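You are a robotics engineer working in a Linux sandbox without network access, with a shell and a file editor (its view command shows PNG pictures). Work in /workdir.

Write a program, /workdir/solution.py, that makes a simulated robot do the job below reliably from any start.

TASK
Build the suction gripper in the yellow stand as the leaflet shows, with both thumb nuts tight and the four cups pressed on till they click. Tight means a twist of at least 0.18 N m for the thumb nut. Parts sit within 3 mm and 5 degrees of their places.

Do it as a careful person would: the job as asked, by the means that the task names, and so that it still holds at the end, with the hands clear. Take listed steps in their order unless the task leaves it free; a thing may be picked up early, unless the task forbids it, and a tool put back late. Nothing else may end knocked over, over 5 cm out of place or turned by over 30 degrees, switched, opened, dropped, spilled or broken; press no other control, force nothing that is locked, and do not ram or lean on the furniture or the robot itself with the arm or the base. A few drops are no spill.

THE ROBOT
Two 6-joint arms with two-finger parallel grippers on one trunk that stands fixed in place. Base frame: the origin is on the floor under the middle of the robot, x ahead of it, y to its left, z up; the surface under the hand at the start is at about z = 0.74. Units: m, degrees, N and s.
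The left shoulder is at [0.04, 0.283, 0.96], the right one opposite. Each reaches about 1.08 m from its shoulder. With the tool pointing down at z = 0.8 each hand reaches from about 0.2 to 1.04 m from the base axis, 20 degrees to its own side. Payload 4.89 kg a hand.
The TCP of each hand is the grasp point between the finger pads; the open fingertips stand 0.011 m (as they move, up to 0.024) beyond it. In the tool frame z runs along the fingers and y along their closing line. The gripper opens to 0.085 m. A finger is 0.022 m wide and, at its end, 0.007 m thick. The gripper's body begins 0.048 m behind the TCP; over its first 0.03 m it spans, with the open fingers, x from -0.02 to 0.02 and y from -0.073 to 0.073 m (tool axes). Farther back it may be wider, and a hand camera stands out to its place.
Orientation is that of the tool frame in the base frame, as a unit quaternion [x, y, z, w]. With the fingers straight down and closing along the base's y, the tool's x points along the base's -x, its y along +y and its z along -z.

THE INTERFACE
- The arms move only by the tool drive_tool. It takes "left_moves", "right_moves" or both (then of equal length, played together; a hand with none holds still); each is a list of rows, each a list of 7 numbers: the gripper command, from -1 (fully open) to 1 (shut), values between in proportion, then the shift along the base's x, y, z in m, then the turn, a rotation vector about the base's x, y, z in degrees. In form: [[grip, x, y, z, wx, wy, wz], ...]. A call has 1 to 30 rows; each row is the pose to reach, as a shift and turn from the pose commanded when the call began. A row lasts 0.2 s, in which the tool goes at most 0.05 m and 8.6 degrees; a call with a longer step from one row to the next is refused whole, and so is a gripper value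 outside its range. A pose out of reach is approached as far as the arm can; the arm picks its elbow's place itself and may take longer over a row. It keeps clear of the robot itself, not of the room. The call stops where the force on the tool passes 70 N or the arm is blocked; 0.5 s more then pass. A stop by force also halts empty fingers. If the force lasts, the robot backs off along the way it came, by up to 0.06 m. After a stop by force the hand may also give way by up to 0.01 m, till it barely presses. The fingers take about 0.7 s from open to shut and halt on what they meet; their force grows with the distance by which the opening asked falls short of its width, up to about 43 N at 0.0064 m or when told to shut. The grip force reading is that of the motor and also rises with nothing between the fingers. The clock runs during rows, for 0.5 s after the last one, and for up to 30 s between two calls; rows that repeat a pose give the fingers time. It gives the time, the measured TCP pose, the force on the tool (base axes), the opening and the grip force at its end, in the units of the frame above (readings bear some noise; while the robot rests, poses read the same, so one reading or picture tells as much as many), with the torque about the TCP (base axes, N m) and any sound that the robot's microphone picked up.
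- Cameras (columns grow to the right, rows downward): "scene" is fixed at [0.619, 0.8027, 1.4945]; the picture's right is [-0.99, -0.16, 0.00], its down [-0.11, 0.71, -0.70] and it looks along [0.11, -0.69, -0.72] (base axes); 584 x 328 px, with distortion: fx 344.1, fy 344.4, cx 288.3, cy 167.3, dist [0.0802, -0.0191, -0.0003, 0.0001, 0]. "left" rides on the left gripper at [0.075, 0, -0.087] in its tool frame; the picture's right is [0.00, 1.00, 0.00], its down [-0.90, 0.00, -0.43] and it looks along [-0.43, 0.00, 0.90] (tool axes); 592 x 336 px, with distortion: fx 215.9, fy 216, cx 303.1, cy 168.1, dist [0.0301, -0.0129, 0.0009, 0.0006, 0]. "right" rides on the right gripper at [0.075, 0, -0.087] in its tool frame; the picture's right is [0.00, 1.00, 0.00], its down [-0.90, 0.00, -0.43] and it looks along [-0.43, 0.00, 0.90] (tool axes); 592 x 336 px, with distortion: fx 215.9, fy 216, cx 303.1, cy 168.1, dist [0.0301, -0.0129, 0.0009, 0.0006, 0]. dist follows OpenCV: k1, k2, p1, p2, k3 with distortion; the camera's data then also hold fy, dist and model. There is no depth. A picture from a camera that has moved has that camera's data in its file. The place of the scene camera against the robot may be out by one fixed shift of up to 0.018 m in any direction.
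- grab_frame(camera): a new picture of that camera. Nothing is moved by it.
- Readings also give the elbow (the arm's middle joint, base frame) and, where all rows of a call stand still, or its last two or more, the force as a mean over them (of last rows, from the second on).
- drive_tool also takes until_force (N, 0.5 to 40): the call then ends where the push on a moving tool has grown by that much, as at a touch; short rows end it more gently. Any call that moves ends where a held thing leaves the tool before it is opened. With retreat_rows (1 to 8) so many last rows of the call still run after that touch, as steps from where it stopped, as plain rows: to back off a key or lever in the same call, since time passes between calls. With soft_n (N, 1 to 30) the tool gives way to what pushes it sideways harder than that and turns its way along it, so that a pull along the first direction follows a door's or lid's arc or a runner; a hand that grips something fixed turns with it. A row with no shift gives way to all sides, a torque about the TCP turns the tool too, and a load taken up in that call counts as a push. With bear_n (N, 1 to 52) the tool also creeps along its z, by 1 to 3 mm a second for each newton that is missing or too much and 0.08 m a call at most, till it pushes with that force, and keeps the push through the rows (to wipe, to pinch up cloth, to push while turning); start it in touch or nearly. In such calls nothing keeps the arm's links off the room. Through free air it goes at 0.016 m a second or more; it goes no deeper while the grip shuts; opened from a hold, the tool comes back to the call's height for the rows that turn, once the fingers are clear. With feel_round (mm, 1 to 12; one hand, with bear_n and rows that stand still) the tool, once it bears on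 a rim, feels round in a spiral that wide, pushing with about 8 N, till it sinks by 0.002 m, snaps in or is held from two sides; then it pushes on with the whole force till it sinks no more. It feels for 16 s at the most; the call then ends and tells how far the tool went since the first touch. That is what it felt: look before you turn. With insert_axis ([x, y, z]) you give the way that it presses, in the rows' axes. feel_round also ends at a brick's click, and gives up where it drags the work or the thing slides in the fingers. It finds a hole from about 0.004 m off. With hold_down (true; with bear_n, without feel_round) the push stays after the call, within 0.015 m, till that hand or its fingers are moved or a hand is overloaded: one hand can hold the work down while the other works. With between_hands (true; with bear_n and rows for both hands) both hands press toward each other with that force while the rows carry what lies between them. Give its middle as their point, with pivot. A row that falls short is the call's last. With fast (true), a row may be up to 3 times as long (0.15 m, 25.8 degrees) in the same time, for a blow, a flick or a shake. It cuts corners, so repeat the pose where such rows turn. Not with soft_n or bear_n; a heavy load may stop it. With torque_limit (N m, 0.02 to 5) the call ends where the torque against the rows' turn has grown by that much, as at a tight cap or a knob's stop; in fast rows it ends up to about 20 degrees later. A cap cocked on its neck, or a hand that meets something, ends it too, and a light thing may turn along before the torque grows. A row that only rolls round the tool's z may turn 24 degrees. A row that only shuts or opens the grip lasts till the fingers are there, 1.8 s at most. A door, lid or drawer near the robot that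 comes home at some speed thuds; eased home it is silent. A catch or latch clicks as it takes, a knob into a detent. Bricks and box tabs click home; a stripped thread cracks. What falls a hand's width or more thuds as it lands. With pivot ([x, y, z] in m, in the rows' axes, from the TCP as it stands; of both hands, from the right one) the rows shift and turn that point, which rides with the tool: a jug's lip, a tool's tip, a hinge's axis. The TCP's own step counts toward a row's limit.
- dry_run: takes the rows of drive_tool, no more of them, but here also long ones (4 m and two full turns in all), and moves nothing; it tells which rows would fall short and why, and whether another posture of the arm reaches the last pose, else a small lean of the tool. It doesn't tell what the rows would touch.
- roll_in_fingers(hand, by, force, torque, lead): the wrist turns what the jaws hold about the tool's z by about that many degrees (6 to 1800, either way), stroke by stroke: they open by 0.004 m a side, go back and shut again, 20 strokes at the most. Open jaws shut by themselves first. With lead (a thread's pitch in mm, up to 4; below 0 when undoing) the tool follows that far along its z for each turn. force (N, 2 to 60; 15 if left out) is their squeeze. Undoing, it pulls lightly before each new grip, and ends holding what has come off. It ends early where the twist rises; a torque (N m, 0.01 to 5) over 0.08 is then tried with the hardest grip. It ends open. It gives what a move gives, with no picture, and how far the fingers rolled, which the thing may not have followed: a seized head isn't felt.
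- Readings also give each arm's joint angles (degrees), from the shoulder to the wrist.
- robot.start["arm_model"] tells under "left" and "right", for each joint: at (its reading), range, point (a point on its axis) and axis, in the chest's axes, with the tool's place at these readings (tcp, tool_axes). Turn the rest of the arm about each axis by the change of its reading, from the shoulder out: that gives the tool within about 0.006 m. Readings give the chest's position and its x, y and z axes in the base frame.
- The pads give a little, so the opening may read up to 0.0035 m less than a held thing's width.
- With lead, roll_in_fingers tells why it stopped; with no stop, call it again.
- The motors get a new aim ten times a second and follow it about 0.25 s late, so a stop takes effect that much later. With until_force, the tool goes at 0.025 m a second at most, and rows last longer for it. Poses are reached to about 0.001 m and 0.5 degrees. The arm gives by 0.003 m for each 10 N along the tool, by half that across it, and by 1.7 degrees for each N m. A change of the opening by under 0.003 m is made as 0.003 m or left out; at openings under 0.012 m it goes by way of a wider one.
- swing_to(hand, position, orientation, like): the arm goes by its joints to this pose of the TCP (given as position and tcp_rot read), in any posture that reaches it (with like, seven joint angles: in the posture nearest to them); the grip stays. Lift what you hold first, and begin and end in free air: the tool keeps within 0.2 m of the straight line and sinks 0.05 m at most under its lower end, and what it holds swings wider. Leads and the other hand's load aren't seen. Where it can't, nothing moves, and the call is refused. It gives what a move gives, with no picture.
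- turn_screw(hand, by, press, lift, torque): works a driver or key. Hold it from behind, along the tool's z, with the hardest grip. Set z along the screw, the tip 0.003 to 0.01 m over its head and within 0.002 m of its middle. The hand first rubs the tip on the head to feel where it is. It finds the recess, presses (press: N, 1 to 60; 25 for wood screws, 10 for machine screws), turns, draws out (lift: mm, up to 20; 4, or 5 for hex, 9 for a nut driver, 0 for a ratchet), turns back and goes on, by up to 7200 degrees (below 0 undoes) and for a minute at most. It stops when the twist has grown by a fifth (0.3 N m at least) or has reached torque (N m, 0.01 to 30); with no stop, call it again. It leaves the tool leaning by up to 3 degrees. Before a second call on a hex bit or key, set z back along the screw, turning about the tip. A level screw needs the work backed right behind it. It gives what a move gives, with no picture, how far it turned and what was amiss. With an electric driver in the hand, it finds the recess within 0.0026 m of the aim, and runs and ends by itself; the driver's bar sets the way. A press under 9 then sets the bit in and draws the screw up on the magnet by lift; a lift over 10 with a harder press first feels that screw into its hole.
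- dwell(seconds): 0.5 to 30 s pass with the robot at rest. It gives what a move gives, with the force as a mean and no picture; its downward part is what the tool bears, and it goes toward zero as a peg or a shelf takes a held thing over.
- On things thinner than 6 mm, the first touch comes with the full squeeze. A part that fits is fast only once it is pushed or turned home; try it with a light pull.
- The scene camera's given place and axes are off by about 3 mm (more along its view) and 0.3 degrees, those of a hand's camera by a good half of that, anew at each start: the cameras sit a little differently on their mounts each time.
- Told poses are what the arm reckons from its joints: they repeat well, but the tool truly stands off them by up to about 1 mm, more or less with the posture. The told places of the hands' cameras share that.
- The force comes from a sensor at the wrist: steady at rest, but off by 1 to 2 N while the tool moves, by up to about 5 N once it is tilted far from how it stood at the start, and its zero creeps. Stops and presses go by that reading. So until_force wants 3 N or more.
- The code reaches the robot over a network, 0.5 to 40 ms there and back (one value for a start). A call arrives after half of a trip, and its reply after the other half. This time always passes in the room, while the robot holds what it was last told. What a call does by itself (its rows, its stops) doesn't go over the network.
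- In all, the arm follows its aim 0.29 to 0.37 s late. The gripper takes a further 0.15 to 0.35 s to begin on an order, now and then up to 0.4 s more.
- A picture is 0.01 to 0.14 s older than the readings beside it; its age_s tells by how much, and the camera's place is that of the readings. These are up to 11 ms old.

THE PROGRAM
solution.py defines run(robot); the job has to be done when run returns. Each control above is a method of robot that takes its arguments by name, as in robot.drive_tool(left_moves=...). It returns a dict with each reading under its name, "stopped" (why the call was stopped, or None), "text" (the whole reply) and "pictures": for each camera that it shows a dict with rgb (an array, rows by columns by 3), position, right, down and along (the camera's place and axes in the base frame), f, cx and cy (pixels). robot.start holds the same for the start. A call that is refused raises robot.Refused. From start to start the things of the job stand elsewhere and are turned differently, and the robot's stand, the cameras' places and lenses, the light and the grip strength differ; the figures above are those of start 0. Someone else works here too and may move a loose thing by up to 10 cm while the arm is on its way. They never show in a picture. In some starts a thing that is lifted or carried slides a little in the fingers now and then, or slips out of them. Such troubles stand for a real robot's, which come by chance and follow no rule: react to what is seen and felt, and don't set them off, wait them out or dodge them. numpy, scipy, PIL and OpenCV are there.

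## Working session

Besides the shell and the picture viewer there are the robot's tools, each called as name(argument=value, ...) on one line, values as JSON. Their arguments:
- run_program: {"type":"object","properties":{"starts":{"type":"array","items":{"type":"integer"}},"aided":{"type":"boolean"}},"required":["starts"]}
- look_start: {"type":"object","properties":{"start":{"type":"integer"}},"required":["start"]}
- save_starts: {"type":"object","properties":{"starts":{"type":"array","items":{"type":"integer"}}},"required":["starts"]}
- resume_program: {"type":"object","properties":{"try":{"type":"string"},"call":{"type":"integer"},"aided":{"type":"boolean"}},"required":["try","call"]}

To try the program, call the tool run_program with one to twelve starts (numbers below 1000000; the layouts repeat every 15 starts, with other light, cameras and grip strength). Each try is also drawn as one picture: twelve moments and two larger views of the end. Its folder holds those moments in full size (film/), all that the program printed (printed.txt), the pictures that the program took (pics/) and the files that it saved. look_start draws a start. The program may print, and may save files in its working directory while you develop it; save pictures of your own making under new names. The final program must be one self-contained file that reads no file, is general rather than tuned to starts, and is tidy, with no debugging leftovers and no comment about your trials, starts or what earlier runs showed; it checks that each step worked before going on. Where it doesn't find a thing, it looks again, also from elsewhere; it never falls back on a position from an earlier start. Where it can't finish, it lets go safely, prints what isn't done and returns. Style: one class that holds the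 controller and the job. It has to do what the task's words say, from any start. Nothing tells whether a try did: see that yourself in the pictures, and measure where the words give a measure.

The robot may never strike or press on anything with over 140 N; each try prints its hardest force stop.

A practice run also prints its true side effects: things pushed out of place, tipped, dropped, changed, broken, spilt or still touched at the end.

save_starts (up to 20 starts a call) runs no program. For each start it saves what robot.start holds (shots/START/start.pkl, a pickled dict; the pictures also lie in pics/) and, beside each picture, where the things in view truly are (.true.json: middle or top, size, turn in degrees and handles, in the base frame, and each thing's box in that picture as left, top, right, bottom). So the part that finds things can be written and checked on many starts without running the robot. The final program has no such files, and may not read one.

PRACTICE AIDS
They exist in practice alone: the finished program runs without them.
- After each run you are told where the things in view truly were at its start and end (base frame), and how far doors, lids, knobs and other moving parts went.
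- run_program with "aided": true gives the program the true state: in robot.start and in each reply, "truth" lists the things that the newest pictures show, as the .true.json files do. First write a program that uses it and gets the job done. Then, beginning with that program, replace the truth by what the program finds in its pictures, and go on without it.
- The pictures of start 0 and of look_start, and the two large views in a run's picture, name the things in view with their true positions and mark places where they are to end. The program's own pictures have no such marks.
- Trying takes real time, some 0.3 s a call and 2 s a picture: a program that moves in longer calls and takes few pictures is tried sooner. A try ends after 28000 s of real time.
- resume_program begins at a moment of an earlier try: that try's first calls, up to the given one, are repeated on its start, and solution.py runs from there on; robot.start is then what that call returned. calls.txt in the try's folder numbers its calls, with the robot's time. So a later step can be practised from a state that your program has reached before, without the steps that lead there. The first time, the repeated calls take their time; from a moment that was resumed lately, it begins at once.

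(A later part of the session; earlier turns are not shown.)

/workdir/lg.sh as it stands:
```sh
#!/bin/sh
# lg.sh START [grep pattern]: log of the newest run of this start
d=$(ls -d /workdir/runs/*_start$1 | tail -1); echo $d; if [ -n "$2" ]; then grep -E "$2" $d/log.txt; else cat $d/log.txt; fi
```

```bash
cd /workdir && python3 sm.py 100 102 | cut -c1-260; python3 sm.py 101 | cut -c1-260 | head -20
```

```text
/workdir/runs/020_start100

36 housing L 90/0 |si 0.92 [-0.4 -0.6 -0.2] |hov 0.80 |ih 0.75 [0.2 -0.0 -0.2] [0.0 -0.7 0.0] |pr [0.2 0.6 -0.1] |sits 0.65 [0.3 -0.9 1.1]
60 silencer L -15/10 |si 0.56 [0.5 0.5 -0.2] |hov 0.88 |ih 0.76 -0.7 |pr [0.1 0.1 22.1] |FELT [-2.4 -0.7 -0.4] |sits 0.46 [-0.2 -0.0 0.1]
88 cartridge L 75/10 |si 0.75 [-1.5 0.1 -0.2] |hov 0.82 |ih 0.48 -0.0 |pr [0.2 -0.0 -0.0] |sits 0.73 [-0.3 -0.1 1.2]
117 cartridge L -90/0 |si 0.68 [0.2 -0.5 -0.6] |hov 0.83 |ih 0.37 0.3 |pr [-0.2 -0.1 0.4] |sits 0.73 [-0.2 0.1 1.0]
145 gasket L 90/0 |si 0.70 [0.0 -1.3 0.3] |hov 0.77 |ih 0.71 [0.1 0.2 -3.5] [-0.2 -0.3 0.0] |pr [0.0 0.4 33.8] |FELT [-0.1 0.2 0.2] |sits 0.67 [0.1 0.1 1.1]
173 cup bar L 90/0 |si 0.70 [0.1 -0.1 0.2] |hov 0.72 |ih 0.60 [-0.3 -0.7 0.1] [0.2 1.4 0.0] |pr [-0.1 0.0 0.3] |sits 0.72 [-0.4 1.3 -0.6]
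198 thumb nut L 0/0 |si 0.46 [0.0 0.2 -0.1] |hov 0.92 |STOPPED  7 (left hand): the held thing left the tool; the commanded po |LOST thumb nut 15.7 False |SEARCH thumb nut [0.807 0.501 0.740] |spotted thumb nut 0.65 [0.821 0.504 0.754] 180
229 thumb nut l 90/-60 |hov 0.59 |ih 0.83 0.3 |put down [-0.4 -0.2 -1.1]
251 thumb nut l -0/25 |hov 0.74 |ih 0.84 -0.1 |put down [0.8 0.0 0.0]
273 thumb nut L 0/0 |si 0.46 [-0.3 0.2 -0.1] |hov 0.92 |ih 0.81 -0.2 |pr [0.5 1.0 5.5] |roll -3.0 |roll -4.0 |roll tight -4.4 |sits 0.90 [-0.1 0.3 0.1]
468 thumb nut l 75/-60 |hov 0.31 |ih 0.80 0.4 |put down [-0.3 0.0 -1.3]
489 thumb nut L 0/0 |si 0.54 [0.4 0.2 -0.1] |hov 0.91 |ih 0.77 -0.1 |pr [-0.1 0.6 5.7] |roll -1.3 |roll -2.1 |roll tight -2.0 |sits 0.90 [-0.4 1.0 0.1]
685 strainer L -90/-20 |si 0.74 [-0.6 0.3 0.1] |hov 0.85 |ih 0.40 0.0 |pr [0.1 0.0 0.0] |sits 0.32 [-0.0 -0.1 1.1]
722 strainer L -90/0 |si 0.69 [0.3 -0.1 -0.2] |hov 0.83 |ih 0.54 0.0 |pr [-0.5 0.2 -0.3] |sits 0.54 [-0.1 0.1 -1.4]
747 strainer L -90/0 |si 0.64 [0.0 0.8 0.0] |hov 0.85 |ih 0.50 0.2 |pr [0.4 -0.3 0.2] |sits 0.51 [0.2 -0.0 0.8]
769 strainer L -90/10 |si 0.67 [0.3 -0.5 -0.3] |hov 0.77 |ih 0.62 -1.3 |pr [-0.1 -0.7 -0.1] |sits 0.59 [-0.1 0.1 -0.2]
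795 cup L -75/0 |si 0.57 [0.1 -0.0 -0.1] |hov 0.85 |ih 0.36 -0.3 |pr [-0.2 -0.4 7.7] |sits 0.73 [-0.1 -0.2 1.5] |pr [-0.3 0.3 1.2]
829 cup L -90/0 |si 0.71 [-0.0 0.6 -0.1] |hov 0.85 |ih 0.30 -1.2 |pr [0.1 -0.3 6.3] |sits 0.74 [-0.1 -0.4 2.2] |pr [0.2 0.4 0.9]
858 cup L -75/0 |si 0.61 [0.0 -0.2 -0.1] |hov 0.88 |ih 0.44 -0.5 |pr [-0.0 -0.5 0.1] |sits 0.73 [0.3 -0.1 1.5] |pr [0.8 0.2 1.5]
892 cup L -90/0 |si 0.77 [-0.1 -0.1 -0.1] |hov 0.71 |ih 0.41 -0.6 |pr [-0.1 -0.4 0.1] |sits 0.83 [0.0 -0.1 1.4] |pr [-0.1 -0.7 1.1]
/workdir/runs/020_start102
 |spotted strainer 0.39 [0.860 0.032 0.759] 0.00 |spotted strainer 0.78 [1.043 -0.279 0.751] 0.00
62 aside stra l 0/0 |hov 0.47 |ih 0.59 0.0 |put down [0.1 0.5 0.3]
86 housing L -90/0 |si 0.88 [-0.9 1.1 0.0] |hov 0.84 |ih 0.80 [0.0 -0.0 -0.6] [-0.1 -0.2 0.1] |pr [0.5 -0.8 -0.3] |sits 0.67 [0.2 0.7 0.7]
110 silencer R 15/0 |si 0.68 [0.9 -1.0 -0.0] |hov 0.77 |ih 0.69 -0.6 |pr [-0.2 0.1 0.6] |sits 0.59 [-0.2 -0.4 0.7]
138 cartridge r 15/25 |hov 0.88 |ih 0.68 0.8 |put down [0.2 0.2 0.7]
158 cartridge L -90/0 |si 0.75 [-0.6 1.0 0.2] |hov 0.79 |ih 0.34 -0.0 |pr [0.1 -0.3 -0.3] |sits 0.72 [-0.3 0.1 1.6]
188 cartridge R 90/20 |si 0.68 [0.5 1.0 -0.3] |hov 0.87 |ih 0.58 0.5 |pr [-0.4 -0.1 0.4] |sits 0.73 [-0.3 -0.1 0.7]
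222 gasket L -90/0 |si 0.72 [-0.7 -0.3 0.4] |hov 0.80 |ih 0.80 [-0.2 0.0 -0.2] [0.4 -0.7 -0.0] |pr [-0.3 -0.3 32.7] |FELT [-1.4 -1.8 3.4] |sits 0.72 [-0.8 -0.4 0.8]
258 cup bar L -90/0 |si 0.73 [-0.9 -0.5 0.3] |hov 0.65 |ih 0.51 [-0.1 -0.3 -0.9] [-0.0 0.4 0.0] |pr [0.2 -0.6 17.0] |FELT [0.6 -0.5 -1.2] |sits 0.61 [0.4 0.4 -0.7]
286 thumb nut L 0/0 |si 0.49 [1.1 -0.1 -0.4] |hov 0.89 |ih 0.81 -0.0 |pr [-0.4 -0.6 5.9] |roll -2.3 |roll -4.0 |roll tight -4.2 |sits 0.89 [-0.4 -0.8 1.3]
481 thumb nut R 15/0 |si 0.56 [0.4 -0.8 0.0] |hov 0.92 |ih 0.79 -0.1 |pr [0.0 -0.2 5.6] |roll -2.3 |roll -3.9 |roll tight -4.0 |sits 0.91 [0.1 -0.1 -0.1]
673 strainer L -90/0 |si 0.66 [-0.8 0.9 -0.1] |hov 0.84 |ih 0.49 0.2 |pr [-0.0 -0.2 0.3] |sits 0.61 [-0.1 -0.0 1.0]
700 strainer L -90/10 |si 0.60 [-0.2 -0.5 -0.2] |hov 0.69 |ih 0.36 -0.0 |pr [0.1 0.4 -0.0] |sits 0.78 [-0.1 0.0 -0.6]
722 strainer R 90/10 |si 0.69 [0.5 0.9 0.2] |hov 0.77 |ih 0.41 0.3 |pr [0.1 -0.0 0.4] |sits 0.62 [-0.0 -0.1 -0.5]
748 strainer R -91/20 |si 0.31 [-0.2 -1.4 -0.3] |hov 0.76 |ih 0.49 0.1 |pr [-0.0 -0.1 0.3] |sits 0.77 [-0.2 0.1 -0.1]
775 cup l -30/40 |hov 0.88 |ih 0.37 -0.1 |put down [0.3 0.6 0.2]
801 cup L -91/0 |si 0.74 [-0.8 0.9 -0.1] |hov 0.89 |ih 0.39 -0.6 |pr [0.7 -0.4 7.0] |sits 0.79 [0.1 -0.2 2.1] |pr [0.3 0.4 0.5]
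828 cup L -90/0 |si 0.73 [0.2 -0.0 -0.2] |hov 0.89 |ih 0.31 -1.2 |pr [-0.2 0.1 6.7] |sits 0.85 [-0.2 -0.2 1.6] |pr [0.1 0.2 0.5]
860 cup R 75/0 |si 0.56 [0.5 0.4 -0.0] |hov 0.83 |ih 0.29 -0.2 |pr [-0.0 0.1 0.7] |sits 0.82 [0.3 -0.1 2.0] |pr [-0.5 0.4 1.5]
897 cup R 74/0 |si 0.59 [0.5 -0.2 0.0] |hov 0.86 |ih 0.33 -0.1 |pr [-0.1 0.3 0.6] |sits 0.77 [0.3 0.0 1.9] |pr [0.2 -0.0 0.9]
/workdir/runs/020_start101
 |spotted thumb nut 0.68 [0.701 0.237 0.754] 0.00
46 housing L -90/20 |si 0.89 [-0.9 -1.4 -0.2] |hov 0.74 |ih 0.63 [-0.2 -0.1 -0.3] [-0.1 0.3 0.0] |pr [0.5 0.1 -0.2] |sits 0.72 [0.2 0.1 -0.3]
74 silencer r 0/25 |hov 0.80 |ih 0.62 0.3 |put down [0.2 -0.3 0.7]
102 silencer L -30/0 |si 0.61 [0.5 0.4 -0.2] |hov 0.81 |ih 0.68 -0.6 |pr [-0.2 0.5 -0.6] |sits 0.54 [-0.3 0.2 0.6]
128 cartridge R 75/10 |si 0.68 [-0.8 0.1 -0.3] |hov 0.82 |ih 0.46 0.1 |pr [0.3 0.0 0.1] |sits 0.85 [0.3 -0.1 1.8]
159 cartridge R 90/0 |si 0.57 [0.6 -0.4 0.1] |hov 0.83 |ih 0.32 0.7 |pr [0.0 0.0 0.8] |sits 0.80 [-0.2 -0.1 2.0]
186 gasket L -90/0 |si 0.50 [0.0 1.6 0.3] |hov 0.80 |STOPPED  6 (left hand): the held thing left the tool; the commanded po |LOST gasket 43.2 False |SEARCH gasket [0.830 0.204 0.740] |spotted gasket 0.82 [0.827 0.237 0.756] 5.21
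221 gasket l 79/0 |hov 0.82 |SEARCH gasket [0.828 0.237 0.740] |spotted gasket 0.79 [0.828 0.237 0.756] 5.24
253 gasket l 79/0 |hov 0.80 |SEARCH gasket [0.828 0.237 0.740] |spotted gasket 0.83 [0.828 0.237 0.756] 5.18
280 gasket l 79/0 |hov 0.80 |SEARCH gasket [0.829 0.237 0.740] |spotted gasket 0.82 [0.828 0.237 0.756] 5.14
308 gasket l 79/0 |hov 0.82 |SEARCH gasket [0.829 0.236 0.740] |spotted gasket 0.80 [0.827 0.237 0.756] 5.30
341 gasket l 78/0 |hov 0.83 |SEARCH gasket [0.828 0.237 0.740] |spotted gasket 0.81 [0.827 0.237 0.756] 5.21
368 gasket l 78/0 |hov 0.80 |SEARCH gasket [0.828 0.237 0.740] |spotted gasket 0.84 [0.827 0.237 0.756] 5.13
401 gasket l 78/0 |hov 0.79 |SEARCH gasket [0.828 0.237 0.740] |spotted gasket 0.81 [0.827 0.238 0.756] 5.26
428 gasket l 78/0 |hov 0.81 |SEARCH gasket [0.828 0.238 0.740] |spotted gasket 0.81 [0.827 0.238 0.756] 5.23
456 gasket l 77/0 |hov 0.82 |SEARCH gasket [0.828 0.238 0.740] |spotted gasket 0.83 [0.828 0.237 0.756] 5.20
487 gasket l 77/0 |hov 0.80 |SEARCH gasket [0.829 0.237 0.740] |spotted gasket 0.83 [0.828 0.237 0.756] 5.22
519 gasket l 77/0 |hov 0.80 |SEARCH gasket [0.829 0.238 0.740] |spotted gasket 0.80 [0.828 0.237 0.756] 5.22
547 gasket l 76/0 |hov 0.83 |SEARCH gasket [0.829 0.237 0.740] |spotted gasket 0.83 [0.828 0.237 0.756] 5.16
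```

```bash
cd /workdir && python3 sm.py 103 | cut -c1-420 | head -14
```

```text
/workdir/runs/020_start103

36 housing L -90/0 |si 0.91 [-0.7 0.6 -0.1] |hov 0.66 |ih 0.71 [-0.2 -0.0 -0.5] [0.1 0.5 0.1] |pr [0.3 -0.4 -0.5] |sits 0.68 [0.3 0.4 0.2]
65 silencer L -15/0 |si 0.62 [0.3 -0.2 -0.2] |hov 0.80 |ih 0.57 -0.7 |pr [0.1 0.4 -0.8] |sits 0.51 [-0.1 0.4 2.0]
90 cartridge R 75/20 |si 0.58 [0.1 0.5 0.0] |hov 0.86 |ih 0.60 -0.0 |pr [0.6 0.1 -0.0] |sits 0.67 [-0.0 -0.1 0.7]
120 cartridge R 90/20 |si 0.57 [-0.4 -0.6 -0.2] |hov 0.85 |ih 0.50 0.3 |pr [-0.2 0.5 0.1] |sits 0.67 [-0.2 -0.1 1.8]
148 gasket L -90/0 |si 0.62 [-0.1 0.9 0.4] |hov 0.78 |ih 0.75 [0.1 -0.1 -0.4] [0.3 -1.0 -0.1] |pr [0.2 -0.0 34.0] |FELT [-0.9 -1.6 3.3] |sits 0.68 [-0.5 -0.4 0.7]
182 cup bar l 4/15 |hov 0.63 |ih 0.06 [0.752 -0.539 1.000] [-1.0 0.4 0.9] |put down [0.2 0.1 27.3] |SEARCH cup bar [0.740 0.210 0.740] |spotted cup bar 0.70 [0.757 0.208 0.756] 0.00
214 cup bar L -90/10 |si 0.04 [-1.1 1.4 -0.0] |hov 0.67 |ih 0.41 [-0.1 -0.9 -0.6] [-0.2 0.1 0.1] |pr [0.4 0.4 24.5] |FELT [-1.4 0.6 20.6] NO |ih 0.41 [-0.3 -0.4 -0.2] [-2.9 1.3 0.2] |pr [-0.0 0.8 18.6] |FELT [0.2 0.6 18.5] NO |ih 0.60 [0.5 0.1 -0.3] [-4.5 -2.4 0.3] |put down [0.3 0.0 -0.6]
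295 cup bar L -90/10 |si 0.00 [0.4 0.0 0.0] |hov 0.70 |ih 0.43 [-0.5 -0.9 -0.6] [-0.3 1.1 -0.1] |pr [0.2 0.5 19.3] |FELT [0.5 1.1 18.6] NO |ih 0.44 [0.2 -0.9 -0.7] [-4.4 -0.2 0.1] |pr [-0.1 0.2 18.7] |FELT [0.2 1.4 18.1] NO |ih 0.64 [-0.1 0.5 0.2] [-4.8 -0.7 0.0] |put down [0.7 -0.2 0.1]
372 cup bar L -90/10 |si 0.00 [-0.2 0.0 0.1] |hov 0.67 |ih 0.42 [-0.2 -0.7 -0.5] [-0.1 0.3 -0.1] |pr [0.2 0.4 19.0] |FELT [0.7 0.1 18.5] NO |ih 0.44 [-0.1 -0.8 -0.5] [-4.6 1.0 -0.1] |pr [-0.4 0.4 18.6] |FELT [-1.0 1.6 18.2] NO |ih 0.64 [0.1 0.3 0.1] [-4.8 -1.2 0.1] |put down [0.1 0.2 -0.1]
448 cup bar L -90/10 |si 0.00 [-0.1 -0.0 0.0] |hov 0.70 |ih 0.41 [-0.2 -0.1 -0.2] [-0.0 0.3 0.2] |pr [-0.2 0.3 19.7] |FELT [-2.3 -0.9 19.0] NO |ih 0.43 [-0.3 -1.5 -0.8] [-4.7 1.6 0.1] |pr [0.3 0.4 18.5] |FELT [0.5 1.5 18.0] NO |ih 0.63 [0.3 0.1 -0.0] [-4.3 -1.9 0.2] |put down [-0.0 0.0 -0.2]
525 cup bar L -90/10 |si 0.00 [0.3 -0.1 0.0] |hov 0.67 |ih 0.40 [-0.4 -0.9 -0.7] [-0.2 1.3 -0.1] |pr [-0.0 0.8 19.1] |FELT [0.8 1.0 18.8] NO |ih 0.42 [0.1 -1.0 -0.6] [-4.7 -0.0 0.2] |pr [0.3 0.1 18.6] |FELT [1.0 0.9 18.3] NO |ih 0.64 [-0.0 0.2 -0.0] [-4.5 -0.7 0.0] |put down [0.2 0.1 -0.0]
598 cup bar L -90/10 |si 0.00 [-0.1 0.2 0.1] |hov 0.68 |ih 0.42 [-0.3 -0.9 -0.7] [-0.2 1.0 -0.0] |pr [-0.0 -0.1 19.0] |FELT [-0.2 1.1 18.4] NO |ih 0.43 [0.1 -0.7 -0.4] [-4.7 -0.2 0.3] |pr [-0.6 -0.1 19.2] |FELT [-0.2 0.6 18.5] NO |ih 0.64 [-0.1 0.2 -0.0] [-4.7 -0.4 0.0] |put down [0.4 -0.0 -0.1]
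```

```bash
cd /workdir && ./lg.sh 101 | sed -n '/ 186 /,/ 280 /p' | cut -c1-200; ./lg.sh 103 | sed -n '/ 182 /,/ 240 /p' | cut -c1-200; python3 ov.py 103 183 225; cp pics/a.png pics/b.png; python3 ov.py 101 187 260
```

```text
  186 sits 0.80 [-0.2 -0.1 2.0]
  186 PLAN gasket final left 14.2 (0.822 0.278 0.771 -103 0)>(0.850 0.008 0.809 -90 0)
  194 sight 0.50 [0.0 1.6 0.3] [-0.2 0.0 0.2]
  196 hover 0.80 [-0.1 -0.3] 0.09
  202 grip 46.1 14.4 [0.0 -0.6 -0.0]
  202 held 0.72 [0.2 0.0 -0.0]
  203 STOPPED  6 (left hand): the held thing left the tool; the commanded pose is now the  [0.830 0.204 0.855] (0.00 -0.20 0.10)
  203 LOST gasket 43.2 False
  206 SEARCH gasket [0.830 0.204 0.740]
  212   found gasket 0.83 [0.827 0.236 0.756] 5.21
  221   found gasket 0.82 [0.827 0.237 0.756] 5.21
  221 spotted gasket 0.82 [0.827 0.237 0.756] 5.21
  221 PLAN gasket stage left 18.9 (0.828 0.238 0.777 79 -5)>(0.930 0.270 0.763 79 0)
  224 hover 0.82 [0.8 0.4] -0.13
  233 grip 43.2 0.30 [0.2 -0.1 1.8]
  236 SEARCH gasket [0.828 0.237 0.740]
  244   found gasket 0.84 [0.828 0.237 0.756] 5.26
  253   found gasket 0.79 [0.828 0.237 0.756] 5.24
  253 spotted gasket 0.79 [0.828 0.237 0.756] 5.24
  253 PLAN gasket stage left 18.9 (0.828 0.239 0.777 79 -5)>(0.930 0.270 0.763 79 0)
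  256 hover 0.80 [0.6 -0.0] -0.12
  261 grip 43.2 0.40 [0.4 -0.0 1.8]
  263 SEARCH gasket [0.828 0.237 0.740]
  272   found gasket 0.84 [0.828 0.237 0.756] 5.20
  280   found gasket 0.83 [0.828 0.237 0.756] 5.18
  182 sits 0.68 [-0.5 -0.4 0.7]
  182 PLAN cup bar stage left 12.8 (0.964 0.105 0.789 -11 15)>(0.735 0.244 0.789 4 15)
  185 hover 0.63 [0.5 -0.7] -0.04
  190 grip 15.9 24.1 [-0.3 -0.1 -0.4]
  190 held 0.52 [-0.6 -0.2 -0.4]
  194 in hand 0.06 [0.752 -0.539 1.000] [-1.0 0.4 0.9]
  197 put down [0.2 0.1 27.3]
  200 SEARCH cup bar [0.740 0.210 0.740]
  206   found cup bar 0.72 [0.757 0.208 0.756] 0.00
  206   found cup bar 0.35 [0.746 0.275 0.756] 0.00
  214   found cup bar 0.70 [0.757 0.208 0.756] 0.00
  214 spotted cup bar 0.70 [0.757 0.208 0.756] 0.00
  214 PLAN cup bar final left 16.2 (0.756 0.209 0.767 -81 10)>(0.850 0.113 0.823 -90 10)
  221 sight 0.04 [-1.1 1.4 -0.0] [0.0 -0.0 0.3]
  223 hover 0.67 [0.5 -0.4] -0.01
  228 grip 46.1 34.7 [0.3 0.5 0.1]
  228 held 0.50 [-0.6 -0.0 0.2]
  231 in hand 0.41 [-0.1 -0.9 -0.6] [-0.2 0.1 0.1]
  239 pressed [0.4 0.4 24.5] (-1.10 0.40 -0.70) False
  256 FELT [-1.4 0.6 20.6] (-0.80 2.30 2.20) False 
  258 in hand 0.41 [-0.3 -0.4 -0.2] [-2.9 1.3 0.2]
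  266 pressed [-0.0 0.8 18.6] (-0.30 0.60 -1.50) False
  284 FELT [0.2 0.6 18.5] (1.70 1.90 3.50) False 
  286 in hand 0.60 [0.5 0.1 -0.3] [-4.5 -2.4 0.3]
  292 put down [0.3 0.0 -0.6]
  295 PLAN cup bar final left 14.6 (0.757 0.208 0.767 -81 10)>(0.849 0.114 0.823 -90 10)
  297 sight 0.00 [0.4 0.0 0.0] [0.0 0.0 -0.2]
  299 hover 0.70 [0.5 0.9] 0.08
  305 grip 46.1 34.5 [-0.0 0.0 -0.2]
  305 held 0.52 [-0.5 0.1 -0.1]
  308 in hand 0.43 [-0.5 -0.9 -0.6] [-0.3 1.1 -0.1]
  316 pressed [0.2 0.5 19.3] (-1.10 0.70 -0.20) False
  334 FELT [0.5 1.1 18.6] (-1.70 -0.90 6.00) False 
  335 in hand 0.44 [0.2 -0.9 -0.7] [-4.4 -0.2 0.1]
  344 pressed [-0.1 0.2 18.7] (-0.30 1.00 -0.10) False
  361 FELT [0.2 1.4 18.1] (-1.20 0.30 3.80) False 
  363 in hand 0.64 [-0.1 0.5 0.2] [-4.8 -0.7 0.0]
  370 put down [0.7 -0.2 0.1]
  372 PLAN cup bar final left 14.5 (0.758 0.209 0.767 -81 10)>(0.849 0.114 0.823 -90 10)
  374 sight 0.00 [-0.2 0.0 0.1] [0.0 0.0 -0.1]
  376 hover 0.67 [0.4 -0.3] -0.24
  382 grip 46.1 34.7 [-0.1 0.1 0.3]
  382 held 0.54 [-0.6 0.1 0.4]
  385 in hand 0.42 [-0.2 -0.7 -0.5] [-0.1 0.3 -0.1]
  394 pressed [0.2 0.4 19.0] (-0.20 0.50 -0.60) False
  411 FELT [0.7 0.1 18.5] (-1.40 2.30 6.20) False 
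  412 in hand 0.44 [-0.1 -0.8 -0.5] [-4.6 1.0 -0.1]
  419 pressed [-0.4 0.4 18.6] (0.20 0.70 -0.10) False
  436 FELT [-1.0 1.6 18.2] (0.80 0.50 3.80) False 
  439 in hand 0.64 [0.1 0.3 0.1] [-4.8 -1.2 0.1]
  445 put down [0.1 0.2 -0.1]
  448 PLAN cup bar final left 14.5 (0.758 0.208 0.767 -81 10)>(0.849 0.114 0.823 -90 10)
  450 sight 0.00 [-0.1 -0.0 0.0] [0.0 0.0 0.0]
  452 hover 0.70 [-0.1 0.2] 0.14
  458 grip 46.1 34.2 [-0.8 0.6 0.5]
  458 held 0.46 [-1.2 0.0 0.7]
  460 in hand 0.41 [-0.2 -0.1 -0.2] [-0.0 0.3 0.2]
  469 pressed [-0.2 0.3 19.7] (-0.90 0.90 0.20) False
  486 FELT [-2.3 -0.9 19.0] (-0.10 -1.90 6.20) False 
  488 in hand 0.43 [-0.3 -1.5 -0.8] [-4.7 1.6 0.1]
  496 pressed [0.3 0.4 18.5] (0.20 0.80 0.20) False
  513 FELT [0.5 1.5 18.0] (-0.80 -0.30 4.40) False 
  516 in hand 0.63 [0.3 0.1 -0.0] [-4.3 -1.9 0.2]
  522 put down [-0.0 0.0 -0.2]
  525 PLAN cup bar final left 14.5 (0.758 0.208 0.767 -81 10)>(0.849 0.114 0.823 -90 10)
  527 sight 0.00 [0.3 -0.1 0.0] [0.0 0.0 0.0]
  529 hover 0.67 [-0.5 0.4] 0.13
  535 grip 46.1 34.4 [-0.1 0.1 0.1]
  535 held 0.53 [-0.1 -0.1 0.1]
  538 in hand 0.40 [-0.4 -0.9 -0.7] [-0.2 1.3 -0.1]
  542 pressed [-0.0 0.8 19.1] (0.00 0.90 -0.70) False
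  559 FELT [0.8 1.0 18.8] (-0.70 2.10 4.40) False 
  561 in hand 0.42 [0.1 -1.0 -0.6] [-4.7 -0.0 0.2]
  569 pressed [0.3 0.1 18.6] (-0.20 0.80 -0.50) False
  586 FELT [1.0 0.9 18.3] (-0.10 2.40 3.90) False 
  589 in hand 0.64 [-0.0 0.2 -0.0] [-4.5 -0.7 0.0]
  595 put down [0.2 0.1 -0.0]
  598 PLAN cup bar final left 14.5 (0.757 0.208 0.767 -81 10)>(0.849 0.114 0.823 -90 10)
  600 sight 0.00 [-0.1 0.2 0.1] [0.0 0.0 -0.0]
  602 hover 0.68 [-0.4 0.2] 0.08
  608 grip 46.1 34.3 [-0.1 -0.1 0.0]
  608 held 0.54 [-0.4 -0.1 0.1]
  611 in hand 0.42 [-0.3 -0.9 -0.7] [-0.2 1.0 -0.0]
  619 pressed [-0.0 -0.1 19.0] (-0.40 0.20 -0.70) False
  637 FELT [-0.2 1.1 18.4] (-1.00 0.00 4.20) False 
  638 in hand 0.43 [0.1 -0.7 -0.4] [-4.7 -0.2 0.3]
  646 pressed [-0.6 -0.1 19.2] (-0.40 0.80 -0.50) False
  664 FELT [-0.2 0.6 18.5] (-0.10 1.70 1.10) False 
  666 in hand 0.64 [-0.1 0.2 -0.0] [-4.7 -0.4 0.0]
  673 put down [0.4 -0.0 -0.1]
  675 PLAN cup bar final left 15.4 (0.757 0.207 0.767 -81 10)>(0.849 0.114 0.823 -90 10)
  677 sight 0.00 [-0.3 -0.1 0.0] [0.0 0.0 -0.0]
  679 hover 0.69 [-0.0 0.6] -0.12
  685 grip 46.1 34.6 [0.1 0.3 -0.7]
  685 held 0.47 [-1.4 -0.1 -0.5]
  688 in hand 0.41 [-0.2 -0.7 -0.6] [-0.1 0.7 0.1]
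  694 pressed [-0.1 0.2 19.2] (-0.20 1.30 -0.70) False
  712 FELT [-2.1 -1.4 18.9] (-1.10 -1.40 4.00) False 
  713 in hand 0.43 [-0.0 -0.6 -0.4] [-4.8 0.3 0.3]
  722 pressed [0.0 -0.3 18.9] (-0.50 0.10 0.40) False
  739 FELT [-0.2 1.4 18.4] (-0.80 -1.60 3.70) False 
  741 in hand 0.57 [0.2 -0.2 -0.5] [-4.8 -1.3 0.0]
  748 put down [0.7 -0.3 -0.8]
  750 PLAN cup bar final left 15.4 (0.757 0.207 0.767 -81 10)>(0.849 0.114 0.823 -90 10)
  752 sight 0.00 [0.1 0.1 0.0] [-0.0 0.0 0.0]
  754 hover 0.68 [0.7 -0.3] 0.10
  760 grip 46.1 34.7 [0.5 -0.2 -0.3]
  760 held 0.55 [0.1 0.1 -0.3]
  763 in hand 0.46 [-0.3 -0.5 -0.5] [-0.2 0.4 -0.1]
  771 pressed [0.3 0.2 21.1] (-0.70 0.30 -1.00) False
  788 FELT [-1.4 5.1 18.3] (-2.80 -0.10 4.10) False 
  790 in hand 0.43 [-0.2 -0.9 -0.7] [-3.7 1.2 -0.1]
  798 pressed [-0.5 0.0 22.1] (-1.30 0.80 -0.60) False
  815 FELT [0.1 0.9 21.3] (-0.60 1.80 5.70) False 
  818 in hand 0.63 [0.0 -0.2 -3.4] [-4.3 -0.4 0.1]
  824 put down [-0.0 -0.2 -0.5]
  827 PLAN cup bar final left 14.5 (0.758 0.207 0.767 -81 10)>(0.849 0.114 0.823 -90 10)
  829 sight 0.00 [0.2 -0.2 0.1] [0.0 0.0 0.0]
  831 hover 0.68 [-0.4 0.5] -0.16
  837 grip 46.1 34.6 [-0.0 -0.3 0.2]
  837 held 0.54 [-0.6 -0.1 0.3]
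  840 in hand 0.42 [-0.1 -0.7 -0.5] [-0.2 0.2 0.0]
  848 pressed [-0.0 0.9 18.9] (-0.10 0.60 -1.10) False
  865 FELT [1.0 0.7 18.6] (-0.20 1.70 1.10) False 
  867 in hand 0.42 [0.0 -0.6 -0.5] [-4.5 0.6 0.4]
  875 pressed [0.1 0.3 18.8] (-0.40 0.40 -1.30) False
  892 FELT [0.7 1.7 18.4] (-0.90 1.10 4.40) False 
  895 in hand 0.65 [-0.0 0.3 0.1] [-4.4 -0.9 0.0]
  901 put down [0.0 -0.1 0.0]
  904 PLAN cup bar final left 13.2 (0.758 0.206 0.767 -81 10)>(0.849 0.114 0.823 -90 10)
  906 sight 0.00 [-0.1 -0.0 0.0] [0.0 0.0 -0.0]
  908 hover 0.66 [-0.0 0.0] -0.42
  914 grip 46.1 34.3 [0.0 -0.4 -0.6]
  914 held 0.53 [-0.0 -0.2 -0.6]
  917 in hand 0.46 [-0.0 -0.8 -0.8] [-0.1 0.2 -0.1]
  925 pressed [0.3 0.5 19.0] (-0.50 0.20 -0.40) False
  943 FELT [0.6 1.0 18.6] (-1.80 0.50 4.20) False 
  944 in hand 0.48 [-0.1 -0.8 -0.6] [-4.6 0.6 0.0]
  952 pressed [0.1 0.2 19.0] (-1.30 0.50 -1.00) False
  970 FELT [0.3 1.1 18.5] (-0.20 1.20 3.60) False 
  972 in hand 0.61 [-0.0 0.0 -0.2] [-4.4 -0.6 0.0]
  978 put down [0.6 0.3 -0.3]
  981 PLAN cup bar final left 13.2 (0.758 0.206 0.767 -81 10)>(0.849 0.114 0.823 -90 10)
  983 sight 0.00 [-0.0 -0.1 0.1] [0.0 0.0 0.0]
  985 hover 0.68 [0.3 0.5] 0.01
  991 grip 46.1 34.6 [0.3 0.4 -0.3]
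  991 held 0.53 [-0.7 -0.0 -0.2]
  994 in hand 0.45 [-0.1 -0.2 -0.5] [-0.2 0.2 0.0]
 1002 pressed [0.5 -0.0 19.4] (-0.30 0.90 -1.40) False
 1019 FELT [1.2 0.3 18.9] (0.20 2.50 3.90) False 
 1021 in hand 0.41 [-0.0 -1.3 -0.8] [-4.9 0.6 0.2]
 1029 pressed [-0.2 0.1 18.7] (-1.10 0.10 -0.80) False
 1046 FELT [0.6 1.4 18.2] (-1.90 -0.90 3.20) False 
 1049 in hand 0.63 [-0.1 0.4 0.1] [-4.7 -0.7 0.0]
 1055 put down [-0.1 -0.3 -0.2]
 1058 PLAN cup bar final left 13.2 (0.758 0.206 0.767 -81 10)>(0.849 0.114 0.823 -90 10)
 1060 sight 0.00 [0.0 0.1 0.1] [0.0 0.0 -0.1]
 1062 hover 0.67 [-0.0 -0.5] -0.05
 1068 grip 46.1 34.5 [0.0 -0.0 -0.4]
 1068 held 0.55 [-0.5 0.0 -0.3]
 1071 in hand 0.44 [-0.3 -0.7 -0.5] [-0.2 0.5 -0.1]
 1077 pressed [-0.1 0.2 19.1] (-1.10 0.60 -0.50) False
 1094 FELT [-0.0 1.1 18.8] (-2.40 0.20 3.90) False 
 1096 in hand 0.45 [-0.0 -0.5 -0.6] [-4.4 0.6 -0.1]
 1104 pressed [-0.3 0.2 18.7] (-0.50 0.30 -0.80) False
 1121 FELT [0.2 0.8 18.3] (-1.90 0.20 6.00) False 
 1124 in hand 0.62 [0.1 0.1 -0.1] [-4.5 -1.0 -0.0]
 1130 put down [0.7 0.0 -0.2]
 1133 PLAN cup bar final left 13.2 (0.758 0.205 0.767 -81 10)>(0.849 0.114 0.823 -90 10)
 1135 sight 0.00 [0.2 -0.0 0.1] [0.0 0.0 0.1]
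 1137 hover 0.67 [0.7 -0.0] 0.09
 1142 grip 46.1 34.9 [-0.1 -0.2 -0.7]
 1142 held 0.52 [-0.2 0.1 -0.7]
 1145 in hand 0.47 [-0.3 -0.9 -0.8] [-0.2 0.7 -0.1]
 1154 pressed [-0.2 0.3 19.1] (-0.70 1.10 -0.30) False
 1171 FELT [1.1 0.9 18.6] (-1.90 1.80 3.80) False 
 1172 in hand 0.44 [-0.0 -0.8 -0.7] [-4.8 0.6 -0.0]
 1177 pressed [0.1 0.3 18.5] (-1.10 0.40 -0.90) False
 1194 FELT [0.2 1.3 18.2] (-2.50 0.20 5.30) False 
 1196 in hand 0.62 [0.1 0.2 0.1] [-4.6 -1.1 0.1]
 1202 put down [0.2 0.1 5.1]
 1204 PLAN cup bar final left 13.2 (0.759 0.205 0.767 -81 10)>(0.849 0.114 0.823 -90 10)
 1206 sight 0.00 [-0.0 0.1 0.0] [0.0 0.0 -0.0]
 1208 hover 0.67 [-0.2 0.6] -0.20
 1214 grip 46.1 35.2 [-0.5 0.1 -0.4]
 1214 held 0.54 [-1.0 -0.1 -0.2]
 1217 in hand 0.42 [-0.1 -0.5 -0.4] [-0.2 0.3 -0.2]
 1226 pressed [0.4 0.3 19.2] (-1.40 0.70 -0.80) False
 1243 FELT [0.6 1.5 19.2] (0.50 0.10 3.40) False 
 1244 in hand 0.44 [-0.0 -1.1 -0.9] [-4.6 0.7 0.1]
 1248 pressed [0.5 0.5 18.5] (-0.30 1.30 -0.60) False
 1266 FELT [-0.5 1.8 18.4] (0.80 -0.40 3.80) False 
 1268 in hand 0.54 [0.1 -0.2 -0.2] [-5.0 -1.3 0.1]
 1274 put down [-0.0 -0.1 -0.4]
 1277 PLAN cup bar final left 13.2 (0.759 0.205 0.767 -81 10)>(0.849 0.114 0.823 -90 10)
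 1279 sight 0.00 [0.1 0.4 0.0] [0.0 0.0 -0.0]
 1281 hover 0.67 [-0.1 0.1] 0.13
 1286 grip 46.1 34.6 [-0.1 0.0 0.2]
 1286 held 0.54 [-0.5 -0.0 0.3]
 1290 in hand 0.44 [-0.2 -0.5 -0.4] [-0.1 0.5 0.0]
 1298 pressed [0.3 0.4 22.6] (-0.60 0.90 -0.70) False
 1315 FELT [0.1 -0.7 22.9] (0.80 3.70 4.10) False 
 1316 in hand 0.44 [-0.3 -0.7 -4.7] [-4.4 1.3 0.1]
 1325 pressed [-0.9 0.7 18.4] (0.20 1.30 -1.70) False
 1342 FELT [1.1 1.1 18.4] (-1.20 2.70 4.00) False 
 1344 in hand 0.61 [0.5 -0.4 -0.3] [-4.4 -1.9 0.0]
 1351 put down [0.0 0.0 -0.6]
 1353 PLAN cup bar final left 13.2 (0.758 0.205 0.767 -81 10)>(0.849 0.115 0.823 -90 10)
 1355 sight 0.00 [0.0 -0.3 0.0] [0.0 0.0 -0.0]
 1357 hover 0.66 [0.2 -0.0] -0.07
 1363 grip 46.1 34.6 [0.1 0.9 -0.4]
 1363 held 0.53 [-0.7 0.1 -0.3]
 1366 in hand 0.43 [-0.3 -0.7 -0.8] [-0.1 0.6 -0.1]
 1374 pressed [0.1 -0.1 18.7] (-0.60 0.80 -1.40) False
 1392 FELT [-0.5 1.2 18.4] (1.80 -0.20 5.00) False 
 1393 in hand 0.45 [0.1 -1.2 -0.6] [-4.6 0.2 -0.0]
 1401 pressed [-0.3 0.6 18.6] (-0.80 0.90 -0.80) False
 1419 FELT [0.3 1.1 18.0] (-1.40 0.90 4.30) False 
 1421 in hand 0.61 [-0.0 0.3 0.0] [-4.6 -0.8 0.0]
 1427 put down [-0.3 0.2 -0.4]
 1430 PLAN cup bar final left 14.3 (0.759 0.205 0.767 -81 10)>(0.849 0.114 0.823 -90 10)
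 1432 sight 0.00 [-0.3 0.2 0.0] [0.0 0.0 0.1]
 1434 hover 0.69 [-0.5 0.8] 0.18
 1440 grip 46.1 34.9 [-0.1 0.1 0.7]
 1440 held 0.54 [-0.5 -0.1 0.8]
 1442 STOPPED  7 (left hand): the held thing left the tool; the commanded pose is now the  [0.804 0.160 0.858] (-1.10 0.30 0.10)
 1442 LOST cup bar 38.9 False
 1444 SEARCH cup bar [0.804 0.158 0.740]
 1450   found cup bar 0.69 [0.771 0.194 0.756] 0.00
 1450   found cup bar 0.32 [0.775 0.126 0.756] 0.00
 1458   found cup bar 0.70 [0.771 0.194 0.756] 0.00
 1458 spotted cup bar 0.70 [0.771 0.194 0.756] 0.00
 1458 PLAN cup bar stage left 14.9 (0.769 0.228 0.787 4 0)>(0.738 0.244 0.787 4 0)
 1462 hover 0.65 [0.7 -0.1] 0.05
 1467 grip 15.9 23.8 [0.3 -0.4 0.5]
 1467 held 0.45 [0.2 -0.4 0.2]
 1469 in hand 0.49 [-0.1 0.5 -1.3] [1.1 1.1 -0.0]
 1475 put down [-0.5 0.3 -0.5]
 1478 PLAN cup bar final left 18.9 (0.740 0.210 0.766 -86 0)>(0.849 0.113 0.822 -90 0)
 1481 sight 0.00 [0.1 -0.5 0.0] [-0.0 0.0 -0.1]
 1484 hover 0.66 [-0.9 0.2] 0.26
 1489 grip 46.1 35 [0.3 0.1 -0.1]
 1489 held 0.55 [-0.2 -0.1 -0.1]
 1492 in hand 0.54 [-0.3 0.0 -0.7] [-0.4 1.0 -0.0]
 1500 pressed [-0.1 0.2 18.9] (-0.70 -0.10 -1.20) False
 1518 FELT [1.3 -2.3 18.8] (1.70 3.00 4.80) False 
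 1519 in hand 0.48 [0.1 -0.7 -0.2] [-5.4 -0.3 0.4]
 1523 pressed [0.2 0.2 19.0] (0.10 -0.40 -0.90) False
 1540 FELT [0.1 1.3 18.5] (0.60 -1.10 3.70) False 
 1543 in hand 0.57 [-0.1 -0.8 -0.0] [-5.0 0.1 -0.1]
 1549 put down [0.5 0.3 -0.0]
```

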